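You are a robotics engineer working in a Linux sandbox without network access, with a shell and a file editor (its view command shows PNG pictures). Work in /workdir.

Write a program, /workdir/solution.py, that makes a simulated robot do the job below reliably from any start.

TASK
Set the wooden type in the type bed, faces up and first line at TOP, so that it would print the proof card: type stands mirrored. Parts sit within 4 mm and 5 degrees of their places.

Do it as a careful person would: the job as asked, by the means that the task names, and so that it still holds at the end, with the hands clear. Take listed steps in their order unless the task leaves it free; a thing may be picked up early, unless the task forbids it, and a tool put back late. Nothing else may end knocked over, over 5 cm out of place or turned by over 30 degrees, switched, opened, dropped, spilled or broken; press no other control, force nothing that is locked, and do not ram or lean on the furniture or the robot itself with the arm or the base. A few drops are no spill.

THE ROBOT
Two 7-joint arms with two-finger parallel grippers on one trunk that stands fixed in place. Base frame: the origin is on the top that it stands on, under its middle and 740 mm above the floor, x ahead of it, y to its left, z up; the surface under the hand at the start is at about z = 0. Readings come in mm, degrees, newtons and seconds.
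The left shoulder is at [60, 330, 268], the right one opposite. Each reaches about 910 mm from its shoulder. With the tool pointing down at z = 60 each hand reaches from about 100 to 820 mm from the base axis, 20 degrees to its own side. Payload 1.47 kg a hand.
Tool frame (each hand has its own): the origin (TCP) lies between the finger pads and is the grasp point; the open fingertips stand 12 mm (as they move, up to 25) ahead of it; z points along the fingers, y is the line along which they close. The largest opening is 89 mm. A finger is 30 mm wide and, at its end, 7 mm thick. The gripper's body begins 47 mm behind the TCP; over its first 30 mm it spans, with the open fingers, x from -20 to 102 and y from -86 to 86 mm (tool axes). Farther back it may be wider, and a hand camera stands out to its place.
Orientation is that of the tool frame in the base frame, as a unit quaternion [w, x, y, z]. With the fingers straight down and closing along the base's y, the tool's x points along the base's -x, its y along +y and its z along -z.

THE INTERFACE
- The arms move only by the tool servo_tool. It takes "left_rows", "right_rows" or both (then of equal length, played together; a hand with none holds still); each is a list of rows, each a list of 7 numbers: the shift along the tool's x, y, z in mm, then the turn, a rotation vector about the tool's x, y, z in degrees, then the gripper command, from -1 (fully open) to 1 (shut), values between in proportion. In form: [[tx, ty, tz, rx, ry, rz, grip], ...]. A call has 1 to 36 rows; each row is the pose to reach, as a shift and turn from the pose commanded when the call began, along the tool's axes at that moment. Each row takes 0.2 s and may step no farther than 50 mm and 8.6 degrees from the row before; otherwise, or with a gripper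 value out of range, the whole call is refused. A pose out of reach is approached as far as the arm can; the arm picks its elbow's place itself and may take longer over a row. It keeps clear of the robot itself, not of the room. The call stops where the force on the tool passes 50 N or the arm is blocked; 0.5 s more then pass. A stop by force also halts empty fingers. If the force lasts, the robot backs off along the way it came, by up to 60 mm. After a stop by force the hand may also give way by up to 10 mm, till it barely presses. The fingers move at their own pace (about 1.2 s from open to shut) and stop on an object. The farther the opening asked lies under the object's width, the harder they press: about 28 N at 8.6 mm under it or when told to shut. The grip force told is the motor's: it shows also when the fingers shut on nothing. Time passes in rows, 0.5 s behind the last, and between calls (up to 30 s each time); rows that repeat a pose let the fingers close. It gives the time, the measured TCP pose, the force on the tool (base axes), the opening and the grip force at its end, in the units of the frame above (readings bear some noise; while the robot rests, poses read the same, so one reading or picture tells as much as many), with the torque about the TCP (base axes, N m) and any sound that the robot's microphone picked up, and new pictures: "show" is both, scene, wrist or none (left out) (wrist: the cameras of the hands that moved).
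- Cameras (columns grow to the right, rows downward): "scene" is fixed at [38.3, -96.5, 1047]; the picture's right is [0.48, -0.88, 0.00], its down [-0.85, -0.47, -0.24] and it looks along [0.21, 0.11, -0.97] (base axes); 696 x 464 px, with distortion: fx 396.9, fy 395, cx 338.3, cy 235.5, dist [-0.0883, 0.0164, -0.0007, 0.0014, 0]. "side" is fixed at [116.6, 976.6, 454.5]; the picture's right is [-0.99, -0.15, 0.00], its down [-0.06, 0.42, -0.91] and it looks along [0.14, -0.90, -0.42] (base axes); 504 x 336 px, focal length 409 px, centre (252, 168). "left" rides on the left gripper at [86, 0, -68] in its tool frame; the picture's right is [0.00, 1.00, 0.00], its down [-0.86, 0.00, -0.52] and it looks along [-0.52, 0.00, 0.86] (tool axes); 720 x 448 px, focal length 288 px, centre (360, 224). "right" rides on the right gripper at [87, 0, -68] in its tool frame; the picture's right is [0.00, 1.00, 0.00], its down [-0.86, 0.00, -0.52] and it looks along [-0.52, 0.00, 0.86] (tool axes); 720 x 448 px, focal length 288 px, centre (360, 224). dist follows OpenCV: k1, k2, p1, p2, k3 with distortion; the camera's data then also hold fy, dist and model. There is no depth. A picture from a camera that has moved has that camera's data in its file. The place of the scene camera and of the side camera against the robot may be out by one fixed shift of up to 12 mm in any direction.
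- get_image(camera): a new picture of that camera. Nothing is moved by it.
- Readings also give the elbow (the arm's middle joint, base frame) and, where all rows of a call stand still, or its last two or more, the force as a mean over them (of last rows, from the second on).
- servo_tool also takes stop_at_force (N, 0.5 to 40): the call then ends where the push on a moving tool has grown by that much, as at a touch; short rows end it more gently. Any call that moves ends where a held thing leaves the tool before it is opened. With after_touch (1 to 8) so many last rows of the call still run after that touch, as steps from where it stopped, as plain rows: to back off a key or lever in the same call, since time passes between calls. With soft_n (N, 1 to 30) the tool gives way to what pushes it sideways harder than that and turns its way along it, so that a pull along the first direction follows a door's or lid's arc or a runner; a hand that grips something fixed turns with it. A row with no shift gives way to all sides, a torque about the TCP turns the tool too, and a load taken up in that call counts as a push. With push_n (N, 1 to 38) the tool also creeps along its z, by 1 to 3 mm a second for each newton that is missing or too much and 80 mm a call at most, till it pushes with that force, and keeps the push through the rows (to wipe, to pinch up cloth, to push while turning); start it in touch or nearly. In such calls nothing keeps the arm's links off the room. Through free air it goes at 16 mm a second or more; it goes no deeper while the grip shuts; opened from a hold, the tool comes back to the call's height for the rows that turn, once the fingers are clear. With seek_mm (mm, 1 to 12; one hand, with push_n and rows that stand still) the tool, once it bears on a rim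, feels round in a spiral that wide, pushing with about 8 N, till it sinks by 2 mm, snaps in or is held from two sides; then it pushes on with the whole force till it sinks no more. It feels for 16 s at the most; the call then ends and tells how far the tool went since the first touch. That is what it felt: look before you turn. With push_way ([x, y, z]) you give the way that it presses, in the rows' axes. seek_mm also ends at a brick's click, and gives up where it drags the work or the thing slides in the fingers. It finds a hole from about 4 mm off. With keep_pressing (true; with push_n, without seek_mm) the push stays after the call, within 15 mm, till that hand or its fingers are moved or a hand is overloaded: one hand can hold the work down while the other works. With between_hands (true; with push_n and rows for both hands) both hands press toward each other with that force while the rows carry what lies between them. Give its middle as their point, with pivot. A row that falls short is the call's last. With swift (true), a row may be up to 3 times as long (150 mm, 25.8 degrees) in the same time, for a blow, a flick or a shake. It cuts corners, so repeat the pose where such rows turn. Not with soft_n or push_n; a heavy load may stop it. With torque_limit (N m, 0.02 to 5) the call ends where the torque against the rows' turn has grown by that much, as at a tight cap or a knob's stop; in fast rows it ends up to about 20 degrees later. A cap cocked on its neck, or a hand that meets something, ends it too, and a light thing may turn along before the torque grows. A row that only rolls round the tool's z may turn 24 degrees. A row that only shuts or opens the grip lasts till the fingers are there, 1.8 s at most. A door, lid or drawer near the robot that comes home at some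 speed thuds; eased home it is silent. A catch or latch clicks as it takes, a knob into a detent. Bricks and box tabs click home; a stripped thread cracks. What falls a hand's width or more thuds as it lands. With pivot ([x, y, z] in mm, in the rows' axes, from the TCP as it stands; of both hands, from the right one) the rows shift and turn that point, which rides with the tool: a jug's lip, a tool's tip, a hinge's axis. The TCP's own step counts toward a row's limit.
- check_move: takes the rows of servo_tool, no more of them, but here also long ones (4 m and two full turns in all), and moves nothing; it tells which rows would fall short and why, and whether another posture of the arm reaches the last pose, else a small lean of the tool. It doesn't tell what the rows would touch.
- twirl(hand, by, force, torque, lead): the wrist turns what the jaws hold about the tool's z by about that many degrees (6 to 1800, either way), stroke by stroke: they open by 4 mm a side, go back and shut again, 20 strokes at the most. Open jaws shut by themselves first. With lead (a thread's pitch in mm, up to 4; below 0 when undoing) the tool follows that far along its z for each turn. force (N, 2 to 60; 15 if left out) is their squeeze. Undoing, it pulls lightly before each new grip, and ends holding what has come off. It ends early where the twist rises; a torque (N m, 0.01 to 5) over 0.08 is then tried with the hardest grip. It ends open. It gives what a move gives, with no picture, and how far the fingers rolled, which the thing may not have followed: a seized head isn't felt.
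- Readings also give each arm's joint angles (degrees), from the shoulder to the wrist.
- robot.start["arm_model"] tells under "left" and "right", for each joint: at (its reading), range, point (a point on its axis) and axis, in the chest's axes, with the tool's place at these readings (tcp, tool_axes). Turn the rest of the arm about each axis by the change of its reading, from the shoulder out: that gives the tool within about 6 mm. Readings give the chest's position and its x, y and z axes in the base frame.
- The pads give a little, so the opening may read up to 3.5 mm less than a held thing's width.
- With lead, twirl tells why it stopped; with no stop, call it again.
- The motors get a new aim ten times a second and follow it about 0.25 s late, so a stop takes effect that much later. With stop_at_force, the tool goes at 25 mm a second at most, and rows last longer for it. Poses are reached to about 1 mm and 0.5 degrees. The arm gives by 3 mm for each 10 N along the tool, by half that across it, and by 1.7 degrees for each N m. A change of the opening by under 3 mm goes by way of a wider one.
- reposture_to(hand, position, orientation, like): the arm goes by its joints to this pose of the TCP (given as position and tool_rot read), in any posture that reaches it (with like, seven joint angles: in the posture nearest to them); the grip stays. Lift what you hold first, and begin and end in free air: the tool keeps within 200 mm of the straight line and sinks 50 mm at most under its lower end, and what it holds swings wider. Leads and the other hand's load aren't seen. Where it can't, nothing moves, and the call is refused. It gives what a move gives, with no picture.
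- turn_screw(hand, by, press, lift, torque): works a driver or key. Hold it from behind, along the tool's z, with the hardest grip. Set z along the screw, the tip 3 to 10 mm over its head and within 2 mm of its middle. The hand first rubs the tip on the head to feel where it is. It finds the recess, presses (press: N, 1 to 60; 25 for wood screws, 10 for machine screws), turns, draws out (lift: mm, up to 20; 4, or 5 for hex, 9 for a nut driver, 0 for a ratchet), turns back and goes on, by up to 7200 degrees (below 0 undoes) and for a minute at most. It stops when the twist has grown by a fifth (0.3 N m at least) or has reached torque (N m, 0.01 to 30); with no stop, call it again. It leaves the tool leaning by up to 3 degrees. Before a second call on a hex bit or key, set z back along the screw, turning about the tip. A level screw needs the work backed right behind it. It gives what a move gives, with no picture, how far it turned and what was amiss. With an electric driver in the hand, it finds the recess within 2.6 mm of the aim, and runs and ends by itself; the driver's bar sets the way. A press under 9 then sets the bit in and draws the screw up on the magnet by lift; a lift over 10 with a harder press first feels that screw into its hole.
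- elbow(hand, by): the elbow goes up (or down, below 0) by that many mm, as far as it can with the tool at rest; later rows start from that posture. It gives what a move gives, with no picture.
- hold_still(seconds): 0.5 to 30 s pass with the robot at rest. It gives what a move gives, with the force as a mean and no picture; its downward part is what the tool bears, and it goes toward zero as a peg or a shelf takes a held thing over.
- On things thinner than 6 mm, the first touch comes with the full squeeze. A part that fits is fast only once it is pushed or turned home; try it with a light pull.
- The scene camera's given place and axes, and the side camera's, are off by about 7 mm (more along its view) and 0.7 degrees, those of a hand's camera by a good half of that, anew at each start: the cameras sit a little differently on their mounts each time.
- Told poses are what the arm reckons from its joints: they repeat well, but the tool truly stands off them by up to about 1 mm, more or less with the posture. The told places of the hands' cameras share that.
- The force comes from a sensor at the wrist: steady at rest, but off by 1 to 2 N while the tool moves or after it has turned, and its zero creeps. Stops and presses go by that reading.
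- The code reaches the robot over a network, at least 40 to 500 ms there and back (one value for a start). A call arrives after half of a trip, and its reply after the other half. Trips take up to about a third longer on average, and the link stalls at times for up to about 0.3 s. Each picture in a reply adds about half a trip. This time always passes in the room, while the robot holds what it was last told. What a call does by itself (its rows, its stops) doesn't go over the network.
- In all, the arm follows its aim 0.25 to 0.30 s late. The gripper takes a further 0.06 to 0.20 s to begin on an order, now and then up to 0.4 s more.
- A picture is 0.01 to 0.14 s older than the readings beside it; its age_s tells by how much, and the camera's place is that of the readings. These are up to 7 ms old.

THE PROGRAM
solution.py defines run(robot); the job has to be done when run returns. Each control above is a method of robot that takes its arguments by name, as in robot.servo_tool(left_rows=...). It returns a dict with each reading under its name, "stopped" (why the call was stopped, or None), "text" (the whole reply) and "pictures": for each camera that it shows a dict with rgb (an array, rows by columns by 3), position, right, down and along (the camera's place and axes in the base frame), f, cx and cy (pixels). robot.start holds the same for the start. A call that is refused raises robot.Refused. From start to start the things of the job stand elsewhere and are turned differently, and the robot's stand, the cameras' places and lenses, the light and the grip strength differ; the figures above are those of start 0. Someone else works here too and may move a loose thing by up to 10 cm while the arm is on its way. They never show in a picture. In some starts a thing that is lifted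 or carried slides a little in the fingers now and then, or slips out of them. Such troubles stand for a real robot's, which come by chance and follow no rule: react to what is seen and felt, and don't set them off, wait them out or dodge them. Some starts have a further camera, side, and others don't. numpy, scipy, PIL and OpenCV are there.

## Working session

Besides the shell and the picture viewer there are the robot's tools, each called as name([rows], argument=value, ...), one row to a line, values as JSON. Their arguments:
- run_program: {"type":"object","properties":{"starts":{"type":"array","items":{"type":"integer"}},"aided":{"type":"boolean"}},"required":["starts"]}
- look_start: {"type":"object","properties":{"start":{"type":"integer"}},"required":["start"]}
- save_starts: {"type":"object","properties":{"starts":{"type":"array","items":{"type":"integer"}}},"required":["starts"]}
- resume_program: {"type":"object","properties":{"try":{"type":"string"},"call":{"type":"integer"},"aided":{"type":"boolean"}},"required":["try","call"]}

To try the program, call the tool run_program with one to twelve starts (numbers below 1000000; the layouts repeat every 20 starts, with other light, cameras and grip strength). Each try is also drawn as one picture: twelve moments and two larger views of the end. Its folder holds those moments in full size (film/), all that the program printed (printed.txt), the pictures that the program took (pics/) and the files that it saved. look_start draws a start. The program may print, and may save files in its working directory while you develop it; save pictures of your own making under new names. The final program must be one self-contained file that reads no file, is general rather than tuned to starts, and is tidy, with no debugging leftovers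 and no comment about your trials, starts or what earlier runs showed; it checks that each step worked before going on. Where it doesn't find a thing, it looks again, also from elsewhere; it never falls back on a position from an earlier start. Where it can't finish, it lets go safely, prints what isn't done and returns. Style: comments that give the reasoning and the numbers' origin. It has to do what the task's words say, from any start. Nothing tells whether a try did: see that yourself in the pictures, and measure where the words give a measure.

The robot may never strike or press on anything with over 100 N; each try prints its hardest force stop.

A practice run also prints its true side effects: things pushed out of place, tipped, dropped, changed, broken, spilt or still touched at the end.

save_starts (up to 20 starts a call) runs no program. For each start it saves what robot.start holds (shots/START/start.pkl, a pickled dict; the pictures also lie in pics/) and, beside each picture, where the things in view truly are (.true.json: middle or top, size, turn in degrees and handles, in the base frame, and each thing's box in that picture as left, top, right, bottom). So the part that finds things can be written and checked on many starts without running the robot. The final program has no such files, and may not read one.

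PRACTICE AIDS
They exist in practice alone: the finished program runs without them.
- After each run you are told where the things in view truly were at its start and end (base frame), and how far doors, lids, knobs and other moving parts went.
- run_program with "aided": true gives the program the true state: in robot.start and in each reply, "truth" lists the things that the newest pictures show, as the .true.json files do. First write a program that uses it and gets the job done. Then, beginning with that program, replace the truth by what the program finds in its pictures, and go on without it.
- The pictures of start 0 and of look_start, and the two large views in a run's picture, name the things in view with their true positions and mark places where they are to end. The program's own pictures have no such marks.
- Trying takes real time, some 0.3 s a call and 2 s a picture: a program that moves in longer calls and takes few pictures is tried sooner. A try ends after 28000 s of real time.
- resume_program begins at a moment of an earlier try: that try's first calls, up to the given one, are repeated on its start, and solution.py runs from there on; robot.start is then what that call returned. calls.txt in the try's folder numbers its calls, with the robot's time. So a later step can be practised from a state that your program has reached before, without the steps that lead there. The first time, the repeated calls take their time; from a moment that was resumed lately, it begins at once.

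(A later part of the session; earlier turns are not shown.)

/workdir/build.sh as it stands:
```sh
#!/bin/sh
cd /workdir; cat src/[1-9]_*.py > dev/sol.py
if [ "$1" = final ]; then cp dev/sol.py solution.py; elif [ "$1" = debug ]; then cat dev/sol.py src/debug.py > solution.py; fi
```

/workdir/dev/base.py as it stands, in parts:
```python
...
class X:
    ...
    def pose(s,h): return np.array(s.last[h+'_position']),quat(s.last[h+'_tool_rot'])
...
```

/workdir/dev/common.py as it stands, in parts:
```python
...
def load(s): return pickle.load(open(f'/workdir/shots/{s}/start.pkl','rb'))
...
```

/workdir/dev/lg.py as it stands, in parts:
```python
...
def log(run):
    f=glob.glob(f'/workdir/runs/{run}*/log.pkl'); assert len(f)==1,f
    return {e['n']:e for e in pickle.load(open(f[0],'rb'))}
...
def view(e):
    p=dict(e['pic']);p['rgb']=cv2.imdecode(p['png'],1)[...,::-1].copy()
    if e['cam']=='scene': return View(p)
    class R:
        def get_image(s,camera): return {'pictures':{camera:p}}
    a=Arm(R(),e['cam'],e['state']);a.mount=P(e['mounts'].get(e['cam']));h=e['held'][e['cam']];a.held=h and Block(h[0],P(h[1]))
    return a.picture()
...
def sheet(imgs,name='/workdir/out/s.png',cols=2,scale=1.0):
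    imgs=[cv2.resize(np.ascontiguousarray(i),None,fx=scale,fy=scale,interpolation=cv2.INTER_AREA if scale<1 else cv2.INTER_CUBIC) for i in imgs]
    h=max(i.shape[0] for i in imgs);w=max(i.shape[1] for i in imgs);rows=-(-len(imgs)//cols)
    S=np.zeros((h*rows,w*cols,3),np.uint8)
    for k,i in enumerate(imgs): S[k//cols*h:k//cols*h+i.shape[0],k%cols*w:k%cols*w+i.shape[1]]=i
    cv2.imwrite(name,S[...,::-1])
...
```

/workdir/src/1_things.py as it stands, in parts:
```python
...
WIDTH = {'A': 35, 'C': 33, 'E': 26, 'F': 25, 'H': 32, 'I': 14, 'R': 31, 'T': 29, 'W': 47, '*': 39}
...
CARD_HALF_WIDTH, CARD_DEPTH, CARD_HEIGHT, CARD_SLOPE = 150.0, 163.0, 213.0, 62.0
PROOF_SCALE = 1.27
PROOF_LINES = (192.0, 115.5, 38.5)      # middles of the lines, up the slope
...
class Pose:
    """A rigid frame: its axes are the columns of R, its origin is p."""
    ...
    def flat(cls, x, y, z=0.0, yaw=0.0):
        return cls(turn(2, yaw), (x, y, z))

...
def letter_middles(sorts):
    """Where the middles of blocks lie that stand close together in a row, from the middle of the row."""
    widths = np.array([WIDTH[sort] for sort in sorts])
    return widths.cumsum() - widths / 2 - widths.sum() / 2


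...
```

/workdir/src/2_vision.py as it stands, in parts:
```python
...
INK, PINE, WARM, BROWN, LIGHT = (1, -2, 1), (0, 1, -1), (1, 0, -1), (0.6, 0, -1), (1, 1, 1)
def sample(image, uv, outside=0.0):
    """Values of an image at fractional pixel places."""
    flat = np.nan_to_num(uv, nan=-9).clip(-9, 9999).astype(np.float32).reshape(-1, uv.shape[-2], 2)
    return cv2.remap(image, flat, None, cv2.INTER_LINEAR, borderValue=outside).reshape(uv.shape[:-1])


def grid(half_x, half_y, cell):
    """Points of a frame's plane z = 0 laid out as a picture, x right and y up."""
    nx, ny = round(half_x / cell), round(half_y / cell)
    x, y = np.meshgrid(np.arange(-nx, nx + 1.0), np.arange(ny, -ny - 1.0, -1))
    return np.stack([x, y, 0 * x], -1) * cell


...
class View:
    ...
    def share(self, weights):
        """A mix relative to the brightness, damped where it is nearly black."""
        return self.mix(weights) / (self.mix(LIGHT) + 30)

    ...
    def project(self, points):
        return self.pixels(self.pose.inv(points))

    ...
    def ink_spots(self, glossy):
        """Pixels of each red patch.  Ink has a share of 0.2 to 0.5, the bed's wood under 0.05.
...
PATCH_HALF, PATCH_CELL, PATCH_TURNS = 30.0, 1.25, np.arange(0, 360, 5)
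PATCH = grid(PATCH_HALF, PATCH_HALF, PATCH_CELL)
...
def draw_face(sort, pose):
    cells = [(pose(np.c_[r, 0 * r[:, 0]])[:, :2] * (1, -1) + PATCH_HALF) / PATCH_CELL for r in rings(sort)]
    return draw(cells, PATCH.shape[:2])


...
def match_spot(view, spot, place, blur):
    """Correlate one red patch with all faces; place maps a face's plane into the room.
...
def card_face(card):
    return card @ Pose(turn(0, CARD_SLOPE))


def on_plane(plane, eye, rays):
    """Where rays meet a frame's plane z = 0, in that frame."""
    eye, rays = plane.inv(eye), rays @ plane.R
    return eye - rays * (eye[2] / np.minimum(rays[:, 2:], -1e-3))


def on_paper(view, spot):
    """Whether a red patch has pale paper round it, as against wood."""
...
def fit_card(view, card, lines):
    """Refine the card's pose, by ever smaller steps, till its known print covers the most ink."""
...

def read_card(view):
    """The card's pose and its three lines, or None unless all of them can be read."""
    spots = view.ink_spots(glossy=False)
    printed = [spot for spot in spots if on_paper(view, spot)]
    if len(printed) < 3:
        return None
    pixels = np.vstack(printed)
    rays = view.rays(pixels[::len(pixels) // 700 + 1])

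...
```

```bash
cd /workdir; cat src/debug.py src/stress.py; cat dev/t17.py; cat dev/lg.py; cat dev/t2.py; cat dev/ed.py; ls dev runs shots
```

```text
# ======================= development harness (not part of the final program)
import pickle as _pk, time as _tm, traceback as _tb
np.set_printoptions(suppress=True, precision=1, linewidth=200)
_run = run
_LOG = []
_LIMIT = 800
_F = open('trace.txt', 'w')
def _p(*a):
    print(*a, file=_F, flush=True)
class _Spy:
    def __init__(s, r):
        s._r = r; s.start = r.start; s.Refused = r.Refused; s.n = 0; s.last = r.start
    def __getattr__(s, name):
        def f(**kw):
            try: r = getattr(s._r, name)(**kw)
            except s.Refused as e:
                _p('   REFUSED', name, e); raise
            s.n += 1
            if s.n == _LIMIT: raise Unfinished('DEV LIMIT')
            if name == 'get_image':
                c = kw['camera']; pic = dict(r['pictures'][c]); pic['png'] = cv2.imencode('.jpg', pic.pop('rgb')[..., ::-1], [cv2.IMWRITE_JPEG_QUALITY, 95, cv2.IMWRITE_JPEG_SAMPLING_FACTOR, cv2.IMWRITE_JPEG_SAMPLING_FACTOR_444])[1]
                J = _J[0]; P = lambda p: p and (p.R, p.p)
                _LOG.append(dict(n=s.n, cam=c, pic=pic, truth=r.get('truth'), state={k: v for k, v in s.last.items() if k not in ('pictures', 'arm_model', 'text', 'truth')},
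                                 mounts={a.name: P(a.mount) for a in J.arms}, held={a.name: a.held and (a.held.sort, P(a.held.pose)) for a in J.arms},
                                 bed=P(J.room.bed), card=P(J.room.card), blocks=[(b.sort, P(b.pose), b.grain) for b in J.room.blocks]))
                _p(f'   #{s.n} pic {c}')
            elif name == 'check_move':
                if 'fall short' in r['text']: _p(f'   #{s.n} CHECK', r['text'][:400])
            else:
                s.last = r
                h = kw.get('hand') or ('left' if 'left_rows' in kw else 'right')
                _p(f"   #{s.n} {name[:5]} {h[0]} n={len(kw.get(h + '_rows', []))} t={r['clock']} {r[h + '_position']} F={r[h + '_contact_force']} w={r[h + '_width']}/{r[h + '_grasp_force']} q={np.round(r[h + '_joint angles']).astype(int).tolist()}",
                   ('STOP ' + r['stopped'][:130]) if r['stopped'] else '', [('EXTRA', k[:60], v) for k, v in r.items() if k not in s.start and name != 'elbow' and not any(w in k for w in ('stopped', 'text', 'mean force', 'allow a turn'))] or '')
            return r
        return f
_J = []
def _d(o):
    if isinstance(o, Arm): return o.name
    if isinstance(o, Pose): return f'{o.p}@{o.yaw:.1f}'
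    if isinstance(o, Place): return f'{o.sort}/L{o.line}/{o.push}'
    if isinstance(o, Block): return f'{o.sort}{_d(o.pose)}' + ('' if o.face_up else f'up{o.pose.R[2]}') + f'g{o.grain:.1f}s{o.score:.2f}'
    if isinstance(o, Grip): return f'Grip({o.arm.name} {_d(o.block)} tool {_d(o.tool)} z{o.tool.R[:, 2]} open {o.opening} -> {_d(o.place) if o.place else o.up})'
    if isinstance(o, (list, tuple)): return '(' + ', '.join(map(_d, o)) + ')'
    if isinstance(o, View): return 'view'
    if isinstance(o, float): return f'{o:.2f}'
    return str(o)
def _wrap(cls, name, after=None):
    f = getattr(cls, name, None)
    if not f: return
    def g(self, *a, **k):
        t = _tm.process_time(); h0 = a and isinstance(a[0], Arm) and a[0].held
        r = f(self, *a, **k)
        _p(f'{name}{_d(a[:1] if name in ("choose", "enter") else a)} = {_d(r)} [{_tm.process_time() - t:.1f}s]', after(self, a, r, h0) if after else '')
        return r
    setattr(cls, name, g)
_six = lambda p: np.array2string(np.r_[p.p, to_rotvec(p.R)], precision=2)
_wrap(Compositor, 'set_block', lambda s, a, r, h: f'= {s.room.block_at(a[1]) is not None}')
for _n in ('take', 'put_down', 'search', 'park', 'put_in', 'enter'): _wrap(Compositor, _n)
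for _n in ('choose', 'observe', 'strays'): _wrap(Room, _n)
_wrap(Compositor, 'examine', lambda s, a, r, h: f'-> {_d(s.examined)}')
_wrap(Compositor, 'calibrate', lambda s, a, r, h: f'mount {_six(a[0].mount)} bed {_d(s.room.bed)}')
_wrap(Compositor, 'survey', lambda s, a, r, h: f'card mid {_d(s.room.card @ Pose(p=Y * 81.5))} missing {s.room.missing()} {_d(s.room.blocks)}')
_wrap(Compositor, 'take_stock', lambda s, a, r, h: f'card mid {_d(s.room.card @ Pose(p=Y * 81.5))} missing {s.room.missing()} n {len(s.room.blocks)}')
_wrap(Compositor, 'sight_held', lambda s, a, r, h: f'{h.sort} d {np.round(a[0].held.pose.p - h.pose.p, 2).tolist()} {np.round(to_rotvec(a[0].held.pose.R @ h.pose.R.T), 1).tolist()} s {a[0].held.score:.3f}')
_wrap(Compositor, 'proofread', lambda s, a, r, h: 'FORME ' + ' '.join(f'{p.sort}{s.room.offset(s.room.block_at(p), p)[0][:2]}' for L in s.room.places for p in L if s.room.block_at(p)))
_route = Room.route
def _r(self, arm, start, goal, *a):
    r = _route(self, arm, start, goal, *a)
    if not r: _p('   NOROUTE', _d((start, goal)), a[0], f'{self.slack(arm, [goal], *a[:2]):.1f}')
    return r
Room.route = _r
def _loud(name):
    f = getattr(Compositor, name)
    def g(self):
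        try: return f(self)
        except Exception: print(_tb.format_exc()[-900:]); raise
    setattr(Compositor, name, g)
_loud('survey'); _loud('compose')
_init = Compositor.__init__
def _i(self, r):
    _J.append(self); _init(self, r)
Compositor.__init__ = _i
def run(robot):
    t = _tm.time()
    try: _run(_Spy(robot))
    finally:
        _pk.dump(_LOG, open('log.pkl', 'wb')); J = _J[0]
        T = robot.get_image(camera='scene').get('truth') if 'truth' in robot.start else None
        if T and J.room.bed:
            T = [t for t in (T['things'] if isinstance(T, dict) else T) if 'block' in t['name']]
            B = [Block('*' if 'heart' in t['name'] else t['name'].split()[1].upper(), Pose.flat(*t['centre'][:2], t['centre'][2] - 1, t['yaw']) @ Pose(turn(0, t.get('tilt') or 0))) for t in T]
            E = [min((norm(o[0]), o[1], p.sort, abs(wrap(b.pose.yaw - J.room.bed.yaw))) for b in B if b.sort == p.sort for o in [J.room.offset(b, p)]) for L in J.room.places for p in L]
            print('EVAL worst %.1f mm %.1f deg' % (max(e[0] for e in E), max(e[1] for e in E)), 'H flipped' * any(e[2] == 'H' and e[3] > 90 for e in E))
        print(f'real {_tm.time() - t:.0f} s; BED', J.room.bed and (round(float(J.room.bed.p[0]), 1), round(float(J.room.bed.p[1]), 1), round(float(J.room.bed.yaw), 2)))

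_LIMIT = 1400
_rng = []
_follow = Arm.follow
def _f(self, path, **limits):
    import sys
    if not _rng: _rng.append(np.random.default_rng(int(np.asarray(self.robot.start['pictures']['scene']['rgb']).sum())))
    g = _rng[0]
    if self.held and sys._getframe(1).f_code.co_name == 'travel' and 5 < len(path) < 30 and len(_rng) < 7 and g.random() < (0.6 if len(_J[0].room.state()[0]) < 9 else 0.15):
        rows = self._rows(path + [path[-1]] * 4)
        if norm(np.diff(rows[:, 3:6], axis=0)).max() < 8.5:
            k = len(path) - int(g.integers(0, min(7, len(path)))) * (g.random() < 0.35); rows[k:k + 2, 6] = 1 - 2 * (self.width + 7) / 89
            _rng.append(k); _p('INJECT', k, len(path), path[min(k, len(path) - 1)].p)
            return self._note(self.robot.servo_tool(**{self.name + '_rows': rows.tolist()}), path[-1])
    return _follow(self, path, **limits)
Arm.follow = _f
from lg import *
import re,sys,time
E=[]
for d in sorted(glob.glob('/workdir/runs/01[01456]*'))[int(sys.argv[1])::2]:
    L=pickle.load(open(d+'/log.pkl','rb'))
    t=next(t for e in L if e.get('truth') for t in (e['truth']['things'] if isinstance(e['truth'],dict) else e['truth']) if 'card' in t['name'])
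    T=Pose.flat(*t['centre'][:2],0,t['yaw']);lines=('CRAFT','WITH*','HEART')
    s=view(L[0]);t0=time.time();r0=read_card(s);t0=time.time()-t0;by=find_bed(s,lines,Pose.flat(350,0),400,range(240,300,4) if t['yaw']>-110 else range(200,260,4));bed=P(L[-1]['bed'])
    s.pose=s.told@Pose(p=(bed.p-by.p)@s.told.R);r1=read_card(s)
    r2=read_card(view(L[1])) if L[1]['pic']['along'][2]>-0.8 else None
    out=[]
    for r in (r0,r1,r2):
        out+=[*T.inv(r[0](Y*81.5))[:2],r[0].yaw-t['yaw']] if r else [np.nan]*3
        if r and r[1]!=lines: print('WRONG',r[1])
    E.append(out);print(d[-12:],np.round(out,1),round(t0,1))
print(np.nanmean(E,0),np.nanstd(E,0))
import pickle,glob,cv2,numpy as np
from sol import *
np.set_printoptions(suppress=True,precision=2,linewidth=190)
def log(run):
    f=glob.glob(f'/workdir/runs/{run}*/log.pkl'); assert len(f)==1,f
    return {e['n']:e for e in pickle.load(open(f[0],'rb'))}
def P(t): return t and Pose(*t)
def view(e):
    p=dict(e['pic']);p['rgb']=cv2.imdecode(p['png'],1)[...,::-1].copy()
    if e['cam']=='scene': return View(p)
    class R:
        def get_image(s,camera): return {'pictures':{camera:p}}
    a=Arm(R(),e['cam'],e['state']);a.mount=P(e['mounts'].get(e['cam']));h=e['held'][e['cam']];a.held=h and Block(h[0],P(h[1]))
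    return a.picture()
def srt(t): return '*' if 'heart' in t['name'] else t['name'].split()[1].upper()
def things(e):
    T=e['truth'] or [];T=T['things'] if isinstance(T,dict) else T
    return [t for t in T if 'block' in t['name']]
def sheet(imgs,name='/workdir/out/s.png',cols=2,scale=1.0):
    imgs=[cv2.resize(np.ascontiguousarray(i),None,fx=scale,fy=scale,interpolation=cv2.INTER_AREA if scale<1 else cv2.INTER_CUBIC) for i in imgs]
    h=max(i.shape[0] for i in imgs);w=max(i.shape[1] for i in imgs);rows=-(-len(imgs)//cols)
    S=np.zeros((h*rows,w*cols,3),np.uint8)
    for k,i in enumerate(imgs): S[k//cols*h:k//cols*h+i.shape[0],k%cols*w:k%cols*w+i.shape[1]]=i
    cv2.imwrite(name,S[...,::-1])
def tool(e,h=None):
    h=h or e['cam'];w,*xyz=e['state'][h+'_tool_rot'];return Pose(Rotation.from_quat([*xyz,w]).as_matrix(),e['state'][h+'_position'])
def overlay(v,blocks,centre,half=90,k=4,colors=((0,255,0),(0,255,255),(255,255,0))):
    c=np.round(v.project(centre)).astype(int);lo=c-half
    im=cv2.warpAffine(v.raw,np.array([[k,0,-(lo[0]-0.5)*k-0.5],[0,k,-(lo[1]-0.5)*k-0.5]],float),(2*half*k,2*half*k),flags=cv2.INTER_CUBIC)
    f=lambda P:np.round((((v.project(P)-lo+0.5)*k-0.5)*16).clip(-1e5,1e5)).astype(np.int32)
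    for i,(s,p) in enumerate(blocks):
        col=colors[i%len(colors)]
        for r in rings(s): cv2.polylines(im,[f(p(np.c_[r,np.full(len(r),BODY/2+RELIEF)]))],True,col,1,cv2.LINE_AA,4)
        h=half_size(s);R=rectangle(-h[0],h[0],-h[1],h[1])
        for z in (1,-1): cv2.polylines(im,[f(p(np.c_[R,np.full(4,z*h[2])]))],True,col,1,cv2.LINE_AA,4)
        for r in R: cv2.polylines(im,[f(p(np.array([[*r,h[2]],[*r,-h[2]]])))],False,col,1,cv2.LINE_AA,4)
    return im
if __name__=='__main__':
    import sys
    L=log(sys.argv[1]);ns=[int(a) for a in sys.argv[2:]]
    ims=[cv2.putText(view(L[n]).raw.copy(),f'#{n}',(5,20),0,0.7,(255,255,0),2) for n in ns]
    sheet(ims,cols=min(len(ns),2 if len(ns)<5 else 3),scale=1 if len(ns)<3 else 0.8 if len(ns)<5 else 0.6)
# offline dry run of the planner on true layouts
from common import load,truth
import pickle,time,sys
from sol import *
np.set_printoptions(suppress=True,precision=0,linewidth=170)
def srt(t): return '*' if 'heart' in t['name'] else t['name'].split()[1].upper()
beds=pickle.load(open('beds.pkl','rb'))
class Fake:
    class Refused(Exception):pass
def setup(s):
    d=load(s);T=truth(s);tc=[t for t in T if 'card' in t['name']][0]
    r=Fake();r.start=d;J=Compositor(r);R=J.room
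    R.card=Pose.flat(*tc['centre'][:2],0,tc['yaw'])@Pose(p=-81.5*Y)
    b=beds[s];R.bed=Pose.flat(b[0],b[1],0,b[3] if b[3]<0 else b[3]-180)
    R.lines=('CRAFT','WITH*','HEART');R.places=[lay_out(i,t) for i,t in enumerate(R.lines)]
    R.blocks=[Block(srt(t),Pose.flat(*t['centre'][:2],BODY/2,t['yaw']),1) for t in T if 'block' in t['name']]
    for a in J.arms: park(a)
    return J
def put(a,t,w=49):
    a.aim=t;q=Rotation.from_matrix(t.R).as_quat();a.readings.update({a.name+'_position':t.p,a.name+'_tool_rot':[q[3],*q[:3]],a.name+'_width':w,a.name+'_joint angles':a.postures([t])[0]*a.signs})
def park(a): put(a,a.rest,89);a.parked=a.balls()
FAILS=[]
def dry(J,steps=45,until=None):
    out=[];ok=True;R=J.room
    while R.state()[1] and len(out)<steps and not (until and until()):
        g=R.choose(J.arms,R.state()[0],J.active)
        if not g: out.append('STUCK '+str([(b.sort,b.pose.p) for b in R.state()[0]][-3:]));return False,out
        a=g.arm
        if J.active not in (None,a): park(J.active);J.active=None;continue
        J.active=a
        r1=R.route(a,a.aim,g.hover,g.opening,None,g.allow)
        if not r1: FAILS.append((a.name,a.to_polar(a.aim),a.to_polar(g.hover)))
        R.blocks.remove(g.block)
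        if g.place: t=R.bed@g.place.pose@g.held.pose.inv;h=t.shifted(Z*32)
        else: t=R.free_spot(a,g.hover,g.held,g.up);h=t.shifted(Z*HOVER)
        r2=R.route(a,g.hover,h,g.width,g.held)
        if not r2: FAILS.append((a.name,a.to_polar(g.hover),a.to_polar(h)))
        for r in (r1,r2):
            if r:
                for u,v in zip(r,r[1:]):
                    d,an=u.gap(v); assert d<49 and an<8.5,(d,an)
        R.blocks.append(Block(g.block.sort,t@g.held.pose,1));put(a,h)
        ln=lambda t:np.degrees(np.arccos(min(1,-t.R[2,2])))
        out.append(a.name[0]+g.block.sort+('' if g.place else f'({ln(g.tool):.0f}>{ln(t):.0f}{"dsu"[int(g.up[2])+1]})')+(f'[{g.allow}]' if g.allow else '')+('' if r1 else '!R1')+('' if r2 else '!R2')+(f'^{max(t.p[2] for t in r2):.0f}' if r2 and max(t.p[2] for t in r2)>110 else '')+('~' if g.opening-g.width<11 else ''))
        ok&=bool(r1 and r2)
    return ok,out
if __name__=='__main__':
  for s in range(20):
    t=time.time();ok,out=dry(setup(s));print(s,f'{time.time()-t:.0f}s',len(out),' '.join(o for o in out if len(o)>2))
  for f in FAILS: print(f)
def sub(f,a,b):
    f='/workdir/src/'+{'1':'1_things.py','2':'2_vision.py','3':'3_arm.py','4':'4_job.py','5':'5_job.py','d':'debug.py'}.get(f,f)
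    s=open(f).read(); assert s.count(a)==1,(f,s.count(a),a); open(f,'w').write(s.replace(a,b))
dev:
F.pkl
ba.npy
ba.py
base.py
beds.pkl
card0.py
carve.py
carve2.py
common.py
ed.py
gl0.py
k0.py
kin0.py
lg.py
lint.py
meas.py
meas2.py
mounts.pkl
moved.py
old_4_job.py
sm.sh
sol.py
story.sh
t1.py
t10.py
t11.py
t12.py
t13.py
t14.py
t14b.py
t15.py
t16.py
t17.py
t2.py
t3.py
t4.py
t5.py
t6.py
t7.py
t8.py
t9.py
tr.sh

runs:
002_start16
003_start16
004_start16
005_start16
006_start16
007_start16
008_start0
008_start1
008_start4
008_start7
009_start12
009_start16
009_start4
009_start7
010_start20
010_start21
010_start22
010_start23
010_start25
010_start26
010_start28
010_start29
010_start30
010_start31
011_start33
011_start34
011_start35
011_start37
011_start38
011_start39
011_start44
011_start47
011_start52
011_start56
011_start62
011_start63
012_start12
013_start40
013_start43
013_start46
013_start49
013_start67
013_start72
014_start100
014_start101
014_start103
014_start104
014_start105
014_start106
014_start107
014_start108
014_start109
014_start112
014_start119
014_start52
015_start102
015_start110
015_start111
015_start113
015_start114
015_start115
015_start116
015_start117
016_start101
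016_start115
016_start118
016_start120
016_start121
016_start122
016_start123
016_start124
016_start125
016_start126

shots:
0
1
10
11
12
13
14
15
16
17
18
19
2
3
4
5
6
7
8
9
```

```bash
cd /workdir; ./build.sh; cd dev; cat > t18.py <<'E'
from lg import *
import sys
def diag(view):
    spots = view.ink_spots(glossy=False)
    printed = [spot for spot in spots if on_paper(view, spot)]
    pixels = np.vstack(printed)
    rays = view.rays(pixels[::len(pixels) // 700 + 1])
    def on_lines(yaw, distance):
        card = Pose.flat(0, 0, yaw=yaw) @ Pose(p=Y * distance)
        up = on_plane(card_face(card), view.pose.p, rays)[:, 1:2]
        return np.clip((16 * PROOF_SCALE + 2 - abs(up - PROOF_LINES).min(1)) / 5, -1, 1).sum(), yaw, distance, card
    _, yaw, distance, _ = max(on_lines(a, d) for a, d in product(range(-150, -29, 4), range(200, 800, 6)))
    *_, card = max(on_lines(yaw + a, distance + d) for a, d in product(np.arange(-4, 4.1, 0.5), range(-20, 21)))
    card @= Pose(p=X * np.median(on_plane(card_face(card), view.pose.p, rays)[:, 0]))
    face = card_face(card)
    out=[]
    for spot in spots:
        points = on_plane(face, view.pose.p, view.rays(spot))
        middle = (points.min(0) + points.max(0)) / 2
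        line = abs(middle[1] - PROOF_LINES).argmin()
        in_line = abs(middle[0]) < CARD_HALF_WIDTH - 15 and abs(middle[1] - PROOF_LINES[line]) < 14
        if in_line:
            scores, _ = match_spot(view, spot, lambda p: face(middle + p * (-PROOF_SCALE, PROOF_SCALE, 0)), 1)
            out.append((int(line),round(middle[0]),list(WIDTH)[scores[:, 0].argmax()],round(float(scores[:,0].max()),2),round(np.ptp(points[:,1]))))
    im=np.dstack([sample(view.raw[...,c].astype(np.float32),view.project(face(grid(170,130,1)+Y*115))) for c in range(3)]).astype(np.uint8)
    return len(printed),card,sorted(out),im
ims=[]
for run in '011_start52 014_start100 014_start106 014_start52 015_start113 015_start115 016_start115 016_start118'.split():
    L=pickle.load(open(f'/workdir/runs/{run}/log.pkl','rb'))
    t=next(t for e in L if e.get('truth') for t in (e['truth']['things'] if isinstance(e['truth'],dict) else e['truth']) if 'card' in t['name'])
    n,card,out,im=diag(view(L[0]));ims.append(im)
    print(run,n,card.yaw,t['yaw'],' '.join(f'{l}:{x}{s}{sc}/{h}' for l,x,s,sc,h in out))
sheet(ims,cols=4,scale=1.2)
E
python t18.py
```

```text
011_start52 17 -83.5 -84.0 0:-75C0.94/38 0:-33R0.96/39 0:10A0.97/37 0:42I0.92/36 0:82I0.93/35 1:-69W0.97/39 1:-30I0.98/37 1:-3I0.94/37 1:24I0.94/32 1:46I0.94/36 1:81*0.97/34 2:-87I0.93/34 2:-64I0.94/34 2:-45I0.94/36 2:2A0.95/36 2:42R0.93/36 2:81I0.94/36
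014_start100 15 -89.5 -90.0 0:-75C0.97/37 0:-34R0.95/39 0:8A0.97/37 0:46F0.95/37 0:82T0.97/36 1:-72W0.94/37 1:-33I0.95/37 1:-5T0.94/37 1:33H0.94/37 1:78*0.97/33 2:-78H0.79/36 2:-43E0.83/36 2:-2A0.94/36 2:39R0.94/38 2:78T0.95/35
014_start106 15 -96.5 -97.0 0:-77C0.96/35 0:-36R0.95/37 0:6A0.97/39 0:44F0.95/39 0:79T0.97/38 1:-73W0.95/39 1:-35I0.97/35 1:-7T0.96/35 1:31H0.96/35 1:76*0.98/34 2:-80H0.88/37 2:-46I0.84/33 2:-4A0.95/36 2:37R0.94/38 2:76T0.94/38
014_start52 17 -83.5 -84.0 0:-72C0.94/38 0:-31R0.96/39 0:12A0.96/37 0:44I0.92/36 0:84I0.93/34 1:-68W0.97/39 1:-29I0.98/37 1:-1I0.94/37 1:26I0.94/32 1:48I0.94/36 1:82*0.97/33 2:-85I0.93/34 2:-62I0.94/34 2:-43I0.94/36 2:4A0.95/36 2:44R0.92/36 2:83I0.94/36
015_start113 16 -102.0 -102.0 0:-76C0.97/37 0:-34R0.96/38 0:8A0.97/37 0:46F0.95/38 0:81T0.97/36 1:-72W0.96/37 1:-33I0.98/35 1:-4T0.96/36 1:34H0.96/33 1:79*0.97/31 2:-88I0.9/27 2:-68I0.86/32 2:-45F0.83/36 2:-1A0.94/32 2:40R0.93/37 2:80T0.91/35
015_start115 17 -89.5 -91.0 0:-71C0.93/38 0:-30R0.95/40 0:12A0.95/37 0:49F0.92/35 0:83T0.93/35 1:-66W0.95/37 1:-27I0.97/35 1:0T0.93/38 1:27I0.93/34 1:49I0.93/34 1:84*0.96/33 2:-81I0.91/34 2:-59I0.91/34 2:-41I0.88/35 2:5A0.94/33 2:46R0.93/35 2:84I0.91/31
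016_start115 18 -90.0 -91.0 0:-56C0.93/38 0:-15R0.95/39 0:28A0.95/36 0:64F0.91/35 0:98T0.94/35 1:-51W0.95/37 1:-12I0.97/35 1:16T0.94/38 1:43I0.93/34 1:64I0.93/35 1:99*0.96/33 2:-65I0.9/34 2:-43I0.91/34 2:-24I0.9/35 2:21A0.94/33 2:62R0.92/35 2:99I0.92/31
016_start118 18 -58.00000000000001 -91.0 
```

View /workdir/out/s.png

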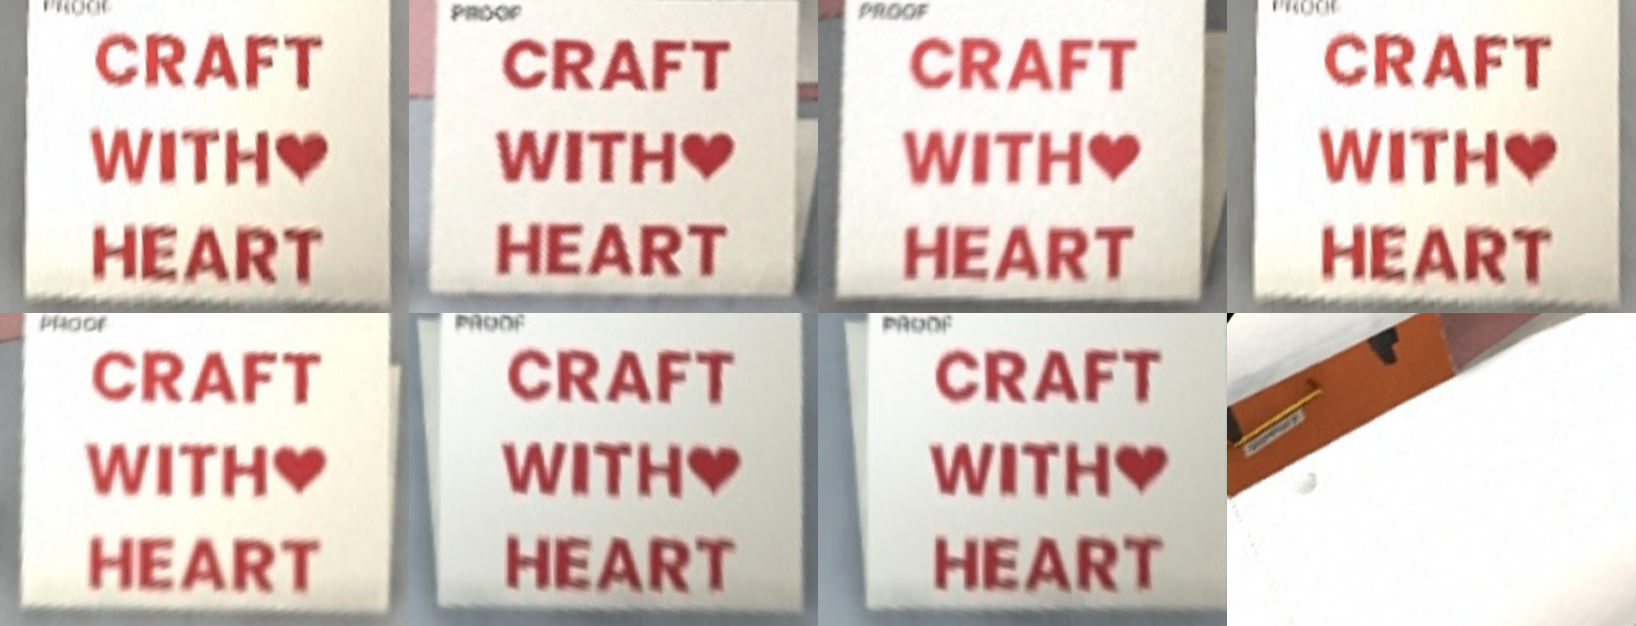

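```bash
cd /workdir; cp -r src src_c6; cd dev; cat > /tmp/e.py <<'E'
import sys; sys.path.insert(0,'/workdir/dev')
from ed import sub
s=open('/workdir/src/2_vision.py').read()
i=s.index('def read_card(view):')
s=s[:i]+'''def read_line(view, face, up):
    """The text of the line printed so far up a card's face, and the middles of its letters.

    Letters run together or lose their thin strokes in a coarse picture, so they
    aren't cut apart: the row of letters is taken that accounts for the most ink.
    """
    points = grid(CARD_HALF_WIDTH / PROOF_SCALE + 15, PATCH_HALF + 5, PATCH_CELL) * PROOF_SCALE
    ink = sample(view.share(INK), view.project(face(points + Y * up))).clip(0)
    ink = (ink / max(np.percentile(ink, 90), 0.1)).clip(max=1)      # print covers a fifth of the strip
    gains = {}
    for sort in WIDTH:
        cover = cv2.GaussianBlur(draw_face(sort, Pose())[:, ::-1], (0, 0), 1)       # print is the mirror image of type
        gains[sort] = 2 * cv2.matchTemplate(ink, cover, cv2.TM_CCORR).max(0) - (cover ** 2).sum()
    edge = len(PATCH) // 2
    best = [(0, '', ())]        # for the columns left of each one: gain, text, middles
    for end in range(1, ink.shape[1]):
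        options = [best[-1]]
        for sort, gain in gains.items():
            half = int(WIDTH[sort] / 2 / PATCH_CELL - 0.5)
            if 0 <= end - half - edge < len(gain):
                total, text, middles = best[end - 2 * half]
                options.append((total + gain[end - half - edge], text + sort, (*middles, points[0, end - half, 0])))
        best.append(max(options))
    return best[-1][1:]


def read_card(view):
    """The card's pose and its three lines, or None unless all of them can be read."""
    printed = [spot for spot in view.ink_spots(glossy=False) if on_paper(view, spot)]
    if len(printed) < 3:
        return None
    rays = view.rays(np.vstack([spot[np.linspace(0, len(spot) - 1, 40).astype(int)] for spot in printed]))

    def on_lines(yaw, distance):
        """How well the ink keeps to the three lines if the card stands so."""
        card = Pose.flat(0, 0, yaw=yaw) @ Pose(p=Y * distance)
        x, up, _ = on_plane(card_face(card), view.pose.p, rays).T
        inside = np.minimum(16 * PROOF_SCALE + 2 - abs(up[:, None] - PROOF_LINES).min(1),
                            CARD_HALF_WIDTH - abs(x - np.median(x)))
        return np.clip(inside / 5, -1, 1).sum(), yaw, distance, card @ Pose(p=X * np.median(x))

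    # The card faces the robot from somewhere within its reach.
    _, yaw, distance, _ = max(on_lines(a, d) for a, d in product(range(-150, -29, 4), range(200, 800, 6)))
    *_, card = max(on_lines(yaw + a, distance + d) for a, d in product(np.arange(-4, 4.1, 0.5), range(-20, 21)))
    lines, middles = zip(*(read_line(view, card_face(card), up) for up in PROOF_LINES))
    if not all(lines):
        return None
    # The lines are centred and closely set, so every letter implies the same
    # middle of the card, unless one is hidden or misread.
    middles = np.concatenate([x - letter_middles(line) * PROOF_SCALE for line, x in zip(lines, middles)])
    return (fit_card(view, card @ Pose(p=X * middles.mean()), lines), lines) if np.ptp(middles) < 9 else None

'''
open('/workdir/src/2_vision.py','w').write(s)
E
python /tmp/e.py; cd ..; ./build.sh; cd dev; (python t17.py 0 > /tmp/a0 2>&1 & python t17.py 1 > /tmp/a1 2>&1; wait); cat /tmp/a0 /tmp/a1
```

```text
/010_start20 [-0.6  5.7 -0.8 -0.6 -0.3 -0.8 -2.8  8.8 -1. ] 0.5
/010_start22 [ 1.  -0.5 -1.5  1.6 -1.3 -1.8  nan  nan  nan] 0.5
/010_start25 [-9.2  9.   0.2 -2.7  3.1  0.2 -5.7 -3.  -0.5] 0.5
/010_start28 [ 1.3 11.   0.2 -1.9  4.9  0.2 -4.7  7.5 -0.5] 0.5
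/010_start30 [-5.5 12.3 -1.2  2.4  2.3 -1.2  3.1 -4.9 -2. ] 0.5
/011_start33 [ -1.9 -13.2   0.2  -1.   -0.1   0.2   nan   nan   nan] 0.5
WRONG ('CRAFT', 'WITH*', 'HIIAIIT')
WRONG ('CRAFT', 'WITH*', 'HIIAIIT')
/011_start35 [ 9.2 29.   1.  -4.7  3.6  1.  -2.9  5.6  0.5] 0.5
/011_start38 [-14.5  -1.   -0.5   0.1   1.1  -0.8  -0.9  -0.8  -0.2] 0.5
/011_start44 [ 2.6  4.4 -0.2  1.1  6.4 -0.2  2.9  8.3 -0. ] 0.5
WRONG ('CRAFT', 'WITH*', 'HEAIIT')
WRONG ('CRAFT', 'WITH*', 'HEAIIT')
/011_start52 [-13.8   6.7  -0.2   0.3   1.8  -0.2   3.1   2.2   0.5] 0.5
/011_start62 [-9.  19.3  0.2 -3.7  6.4  0.2 -2.6 -0.9 -0.3] 0.5
014_start100 [-14.2  -7.5  -1.   -3.2   3.9  -1.2  -2.    4.6  -0.8] 0.5
014_start103 [ 8.7 11.7  0.2  2.2 10.5  0.   1.7  0.4 -0.5] 0.5
014_start105 [-15.    8.2  -0.8   0.5   7.3  -0.8  -0.6   5.7  -0. ] 0.5
014_start107 [  0.4 -10.2   1.5  -4.7   3.7   1.5  -3.    2.8  -0.8] 0.5
014_start109 [15.6 -3.5 -0.2  3.   3.5 -0.2 -4.  -0.   1.2] 0.5
014_start119 [-7.7  5.5 -0.8 -0.1  5.5 -0.8 -2.2  9.3  0.8] 0.5
015_start102 [  6.6 -17.5  -0.7   3.6  -0.5  -0.7  -4.    4.8  -0.2] 0.6
015_start111 [ 8.5 21.9  1.  -3.5  3.6  1.   4.5 -0.2 -0.2] 0.6
015_start114 [  9.8 -13.9  -0.   -1.3   7.   -0.    nan   nan   nan] 0.5
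015_start116 [-14.4   5.   -0.3  -3.2   0.1  -0.3   nan   nan   nan] 0.6
016_start101 [-2.8  1.8  0.  -2.8  2.8  0.   1.2 10.8 -0.8] 0.6
016_start118 [ 8.7  4.7  0.2 -0.9  1.5  0.2  2.5  5.1 -1.3] 0.6
016_start121 [ 7.  -4.8 -0.5 -0.9  4.1 -0.5  nan  nan  nan] 0.6
016_start123 [17.2 -8.5  0.2 -2.8  1.4  0.2  0.6 -3.6 -0.2] 0.5
016_start125 [ 6.5  8.4 -0.5  0.8 -0.6 -0.5 -2.6  1.  -0.5] 0.5
[-0.21  3.23 -0.15 -0.86  3.14 -0.19 -0.88  3.02 -0.32] [ 9.6  11.03  0.68  2.33  2.85  0.72  2.91  4.42  0.69]
/010_start21 [  2.4 -19.1   0.2  -0.4   1.9   0.2  -3.1   3.1  -1.5] 0.5
/010_start23 [-0.9 -3.6  0.  -1.   3.4  0.   0.8 -2.7 -0.8] 0.5
/010_start26 [ -8.8 -17.2  -1.    3.8   2.8  -0.8  -2.9  -4.8  -0.2] 0.5
/010_start29 [ 5.8  9.3  0.2  1.3 -1.7  0.2 -2.3 -3.8  1.5] 0.5
/010_start31 [ 7.   0.9 -0.8  5.7  5.3 -1.  -3.7 -0.5  0. ] 0.5
/011_start34 [-10.5 -16.1   0.5  -4.7   4.    0.5  -2.1   7.   -0.5] 0.5
/011_start37 [12.9 -0.2  1.   1.6  7.5  1.   5.4 -1.3  0.8] 0.5
/011_start39 [-6.4 13.5 -0.8 -1.5  6.5 -0.8  2.3 -3.5  0. ] 0.5
/011_start47 [ 5.1 -9.   1.3  1.4 -0.   1.3 -4.7  7.7 -1. ] 0.5
/011_start56 [ 1.9 -7.4 -0.2 -3.2  1.1  0.   3.3  9.2 -0.8] 0.5
/011_start63 [ 2.7 14.5  0.   3.1  7.4  0.2 -1.9  2.4 -0.2] 0.5
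014_start101 [-2.8  1.8  0.  -2.8  2.8  0.   1.  10.8 -0.8] 0.5
014_start104 [-6.2 -7.7 -0.5  1.1 -1.6 -0.5 -0.   3.2 -0.2] 0.5
014_start106 [-1.2 -1.8 -0.5 -2.3  2.2 -0.5 -0.5 10.7 -0. ] 0.5
014_start108 [ 1.3 17.8  1.  -1.7  6.7  1.  -0.3  3.7 -0.5] 0.5
014_start112 [-1.6 11.4  0.5  0.3  4.5  0.5  1.3  0.8  1. ] 0.5
WRONG ('CRAFT', 'WITH*', 'HEAIIT')
WRONG ('CRAFT', 'WITH*', 'HEAIIT')
/014_start52 [-13.8   6.7  -0.2   0.5   1.8  -0.2   3.    2.2   0.8] 0.6
015_start110 [-0.7 -0.7  0.8 -3.4  0.2  0.8 -3.   1.  -1.7] 0.6
015_start113 [15.  18.4 -0.8  0.9  3.9 -1.  -4.6 10.8 -1.8] 0.6
WRONG ('CRAFT', 'WITH*', 'HIIAIIT')
WRONG ('CRAFT', 'WITH*', 'HIIAIIT')
015_start115 [-12.8   6.4   0.7  -2.6   0.6   0.7   2.8  -1.5   1.2] 0.5
015_start117 [13.2 19.1 -0.5  4.6  7.1 -0.5  5.5  3.1 -0.2] 0.5
WRONG ('CRAFT', 'WITH*', 'HIIAIIT')
WRONG ('CRAFT', 'WITH*', 'HIIAIIT')
016_start115 [-12.7   6.4   0.7  -1.8  -0.4   0.7   3.4  -0.4   1. ] 0.6
016_start120 [-4.   7.5 -1.  -1.3  4.5 -1.  -0.8 -1.3 -2.2] 0.6
016_start122 [-9.  12.3  0.  -1.3  1.5  0.   0.8 16.1 -0.8] 0.5
016_start124 [14.3 11.5 -0.  -0.9  6.3 -0.  -7.9  7.3 -0.5] 0.5
016_start126 [-4.6  2.2 -0.2 -5.4  3.6 -0.   0.9  1.3  1.2] 0.6
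[-0.55  2.96  0.02 -0.38  3.15  0.04 -0.28  3.11 -0.24] [ 8.33 10.76  0.64  2.7   2.71  0.65  3.21  5.27  0.97]
```

```bash
cd /workdir/dev; cat > t19.py <<'E'
# cache of card views
from lg import *
import sys
V=[]
for d in sorted(glob.glob('/workdir/runs/01[013456]*')):
    L=pickle.load(open(d+'/log.pkl','rb'))
    for e in L[:4]:
        if e is L[0] or e['cam']!='scene' and e['pic']['along'][2]>-0.8:
            t=next(t for e2 in L if e2.get('truth') for t in (e2['truth']['things'] if isinstance(e2['truth'],dict) else e2['truth']) if 'card' in t['name'])
            V.append((d[-12:],e,t))
pickle.dump(V,open('cards.pkl','wb'));print(len(V))
E
python t19.py
cat > t20.py <<'E'
from lg import *
import sol,sys
V=pickle.load(open('cards.pkl','rb'))
lines=('CRAFT','WITH*','HEART')
rl=sol.read_line;S=[]
def spy(view,face,up):
    points = grid(CARD_HALF_WIDTH / PROOF_SCALE + 15, PATCH_HALF + 5, PATCH_CELL) * PROOF_SCALE
    uv=view.project(face(points+Y*up))
    S.append((name,e['cam'],lines[PROOF_LINES.index(up)],np.dstack([sample(view.rgb[...,c].copy(),uv) for c in range(3)])))
    return rl(view,face,up)
sol.read_line=spy
for name,e,t in V: read_card(view(e))
pickle.dump(S,open('strips.pkl','wb'));print(len(S))
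E
python t20.py
cat > t21.py <<'E'
from lg import *
S=pickle.load(open('strips.pkl','rb'))
def decode(ink,blur):
    gains={}
    for sort in WIDTH:
        cover = cv2.GaussianBlur(draw_face(sort, Pose())[:, ::-1], (0, 0), blur)
        gains[sort] = cv2.matchTemplate(ink, cover, cv2.TM_CCORR).max(0)**2/(cover ** 2).sum()
    edge = len(PATCH) // 2
    best=[[(0,'')]]
    for end in range(1, ink.shape[1]):
        options = list(best[-1])
        for sort, gain in gains.items():
            half = int(WIDTH[sort] / 2 / PATCH_CELL - 0.5)
            if 0 <= end - half - edge < len(gain):
                options+=[(total + gain[end - half - edge]-20, text + sort) for total,text in best[end - 2 * half]]
        options.sort(reverse=True);best.append([options[0]]+[o for o in options if o[1]!=options[0][1]][:1])
    return best[-1]
def ink_of(rgb,mode):
    share=rgb@np.float32(INK)/(rgb.sum(-1)+30)
    if mode=='share': ink=share.clip(0)
    else:
        g=rgb[...,1];paper=cv2.blur(cv2.dilate(g,np.ones((35,35))),(25,25))
        ink=(1-g/(paper+1)-0.1).clip(0)*cv2.dilate((share>0.1).astype(np.float32),np.ones((mode,mode)))
    return (ink/max(np.percentile(ink,90),0.1)).astype(np.float32)
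for mode,blur in (('share',1),(9,1),(15,1),(15,0.6)):
    M=[];bad=[]
    for name,cam,text,rgb in S:
        ink=ink_of(rgb,mode);o=decode(ink,blur)
        if o[0][1]==text: M.append((o[0][0]-o[1][0],(o[0][0]+100)/(ink**2).sum()))
        else: bad.append((name,cam,o[0][1],round(float((o[0][0]+20*len(o[0][1]))/(ink**2).sum()),2)))
    print(mode,blur,np.percentile(M,(0,1,5,50),axis=0).T.tolist(),bad)
E
python t21.py
```

```text
126
378
share 1 [[1.42138671875, 3.8425048828125004, 11.07672119140625, 19.9210205078125], [0.776885986328125, 0.8176559180021286, 0.8609704226255417, 0.9229423403739929]] [('/010_start22', 'left', 'CRAIT', 0.85), ('/011_start34', 'left', 'CRAFT*', 0.88), ('/011_start34', 'left', 'WITH*W', 0.89), ('/011_start35', 'scene', 'HIIART', 0.93), ('/011_start38', 'scene', 'HIIART', 0.91), ('/011_start52', 'scene', 'HIIARI', 0.9), ('/011_start62', 'left', 'CRAFTH', 0.83), ('/013_start40', 'scene', 'HIIART', 0.92), ('/013_start46', 'scene', 'HIIART', 0.89), ('/013_start49', 'scene', 'HIIART', 0.93), ('/013_start67', 'scene', 'HIIART', 0.91), ('/013_start67', 'left', 'WCRAFT', 0.87), ('014_start104', 'scene', 'HIIART', 0.92), ('014_start106', 'scene', 'HIIART', 0.93), ('014_start107', 'scene', 'HIIART', 0.92), ('014_start112', 'right', 'CRAFTW', 0.86), ('/014_start52', 'scene', 'HIIARI', 0.9), ('015_start113', 'scene', 'HIIART', 0.92), ('015_start115', 'scene', 'HIIART', 0.91), ('015_start116', 'right', 'WITH*W', 0.91), ('016_start115', 'scene', 'HIIART', 0.91), ('016_start115', 'right', 'CRAFTW', 0.84)]
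9 1 [[2.8935546875, 11.3114794921875, 18.283221435546874, 19.993408203125], [0.6867790222167969, 0.7745239245891571, 0.8326322674751282, 0.9614757895469666]] [('/011_start34', 'left', 'CRAFT*', 0.86), ('/011_start52', 'scene', 'HIIART', 0.94), ('/013_start67', 'left', 'FCRAFT', 0.76), ('014_start100', 'left', 'ICRAFT', 0.9), ('/014_start52', 'scene', 'HIIART', 0.94), ('015_start116', 'right', 'CRAFT*', 0.94)]
15 1 [[0.548828125, 7.082573242187499, 15.212121582031251, 19.992431640625], [0.6309447288513184, 0.7515944534540177, 0.8145880818367004, 0.9613692164421082]] [('/010_start20', 'left', 'IIIRAFT', 0.83), ('/010_start26', 'left', 'CIIAFT', 0.74), ('/010_start29', 'right', 'CRAFTW', 0.76), ('/011_start34', 'left', 'CRAFT*', 0.81), ('/011_start35', 'left', 'WITH*W', 0.81), ('/011_start38', 'left', 'CRAFTW', 0.84), ('/011_start62', 'left', 'CRAIIT', 0.75), ('/013_start40', 'left', 'ICRAFT', 0.85), ('/013_start67', 'left', 'FCRAFT', 0.76), ('014_start100', 'left', 'ICRAFT', 0.9), ('015_start116', 'right', 'CRAFT*', 0.92), ('016_start118', 'left', 'CRAFTH', 0.86), ('016_start120', 'left', 'IERAFT', 0.83), ('016_start124', 'scene', 'WCRAFT', 0.8)]
15 0.6 [[1.3466796875, 9.2049462890625, 15.69688720703125, 19.997802734375], [0.6312063932418823, 0.7517632234096527, 0.8177971482276917, 0.955830454826355]] [('/010_start20', 'left', 'IIIRAFT', 0.82), ('/010_start26', 'left', 'CIIAFT', 0.72), ('/010_start29', 'right', 'CRAFTW', 0.76), ('/011_start34', 'left', 'CRAFT*', 0.8), ('/011_start35', 'left', 'WITH*W', 0.81), ('/011_start38', 'left', 'CRAFTW', 0.84), ('/011_start62', 'left', 'CRAIIT', 0.74), ('/013_start40', 'left', 'ICRAFT', 0.84), ('/013_start67', 'left', 'FCRAFT', 0.76), ('014_start100', 'left', 'ICRAFT', 0.89), ('015_start116', 'left', 'CRAIIT', 0.8), ('015_start116',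 'right', 'CRAFT*', 0.92), ('016_start118', 'left', 'CRAFTH', 0.86), ('016_start120', 'left', 'IERAFT', 0.81), ('016_start124', 'scene', 'WCRAFT', 0.79)]
```

```bash
cd /workdir/dev; cat > t21.py <<'E'
from lg import *
S=pickle.load(open('strips.pkl','rb'))
def decode(ink,blur,pen):
    gains={}
    for sort in WIDTH:
        cover = cv2.GaussianBlur(draw_face(sort, Pose())[:, ::-1], (0, 0), blur)
        gains[sort] = cv2.matchTemplate(ink, cover, cv2.TM_CCORR).max(0)**2/(cover ** 2).sum()-pen*(cover**2).sum()-30
    n=len(gains['A'])
    best=[[(0,'')] for _ in range(n+50)]
    for x,sort in product(range(n),WIDTH):
        half=round(WIDTH[sort]/2/PATCH_CELL)
        for gap in (-1,0,1,2):
            o=best[x+half]+[(t+gains[sort][x],s+sort) for t,s in best[max(x-half-gap,0)]]
            o.sort(reverse=True);best[x+half]=[o[0]]+[p for p in o if p[1]!=o[0][1]][:1]
    o=sorted((p for b in best for p in b),reverse=True)
    return [o[0]]+[p for p in o if p[1]!=o[0][1]][:1]
def ink_of(rgb,mode):
    share=rgb@np.float32(INK)/(rgb.sum(-1)+30)
    g=rgb[...,1];paper=cv2.dilate(g,np.ones((35,35)))
    ink=(0.9-g/(paper+1)).clip(0)*cv2.dilate((share>0.1).astype(np.float32),np.ones((mode,mode)))
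    return (ink/max(np.percentile(ink,90),0.1)).astype(np.float32)
for mode,blur,pen in ((11,0.6,.3),(11,1,.3),(11,0.6,0.1),(9,0.6,.3)):
    M=[];bad=[]
    for name,cam,text,rgb in S:
        ink=ink_of(rgb,mode);o=decode(ink,blur,pen)
        if o[0][1]==text: M.append((round(float(o[0][0]-o[1][0])),name,cam,o[1][1]))
        else: bad.append((name,cam,o[0][1]))
    print(mode,blur,pen,sorted(M)[:6],np.median([m[0] for m in M]),bad)
E
python t21.py
```

```text
11 0.6 0.3 [(22, '/013_start46', 'scene', 'HFART'), (23, '/011_start33', 'scene', 'HFART'), (26, '014_start106', 'scene', 'HFART'), (27, '/011_start34', 'scene', 'HFART'), (31, '/011_start35', 'scene', 'HFART'), (31, '015_start113', 'scene', 'HFART')] 86.0 [('/011_start52', 'scene', 'HFART'), ('/014_start52', 'scene', 'HFART'), ('016_start120', 'left', 'IIRAFT')]
11 1 0.3 [(21, '/011_start33', 'scene', 'HFART'), (23, '/013_start46', 'scene', 'HFART'), (25, '/011_start34', 'scene', 'HFART'), (25, '014_start106', 'scene', 'HFART'), (31, '/011_start35', 'scene', 'HFART'), (31, '/013_start49', 'scene', 'HFART')] 82.0 [('/011_start52', 'scene', 'HFART'), ('/014_start52', 'scene', 'HFART'), ('016_start120', 'left', 'IIRAFT')]
11 0.6 0.1 [(4, '/011_start52', 'scene', 'HFART'), (4, '/014_start52', 'scene', 'HFART'), (20, '014_start100', 'left', 'ICRAFT'), (29, '016_start121', 'left', 'WITR*'), (35, '/013_start46', 'scene', 'HFART'), (36, '/011_start33', 'scene', 'HFART')] 49.0 [('/013_start67', 'left', 'FCCRAFT'), ('016_start120', 'left', 'IIRAFT')]
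9 0.6 0.3 [(12, '/013_start46', 'scene', 'HFART'), (23, '/011_start33', 'scene', 'HFART'), (26, '014_start106', 'scene', 'HFART'), (27, '/011_start34', 'scene', 'HFART'), (27, '015_start115', 'scene', 'HFART'), (31, '/011_start35', 'scene', 'HFART')] 86.0 [('/011_start52', 'scene', 'HFART'), ('/014_start52', 'scene', 'HFART')]
```

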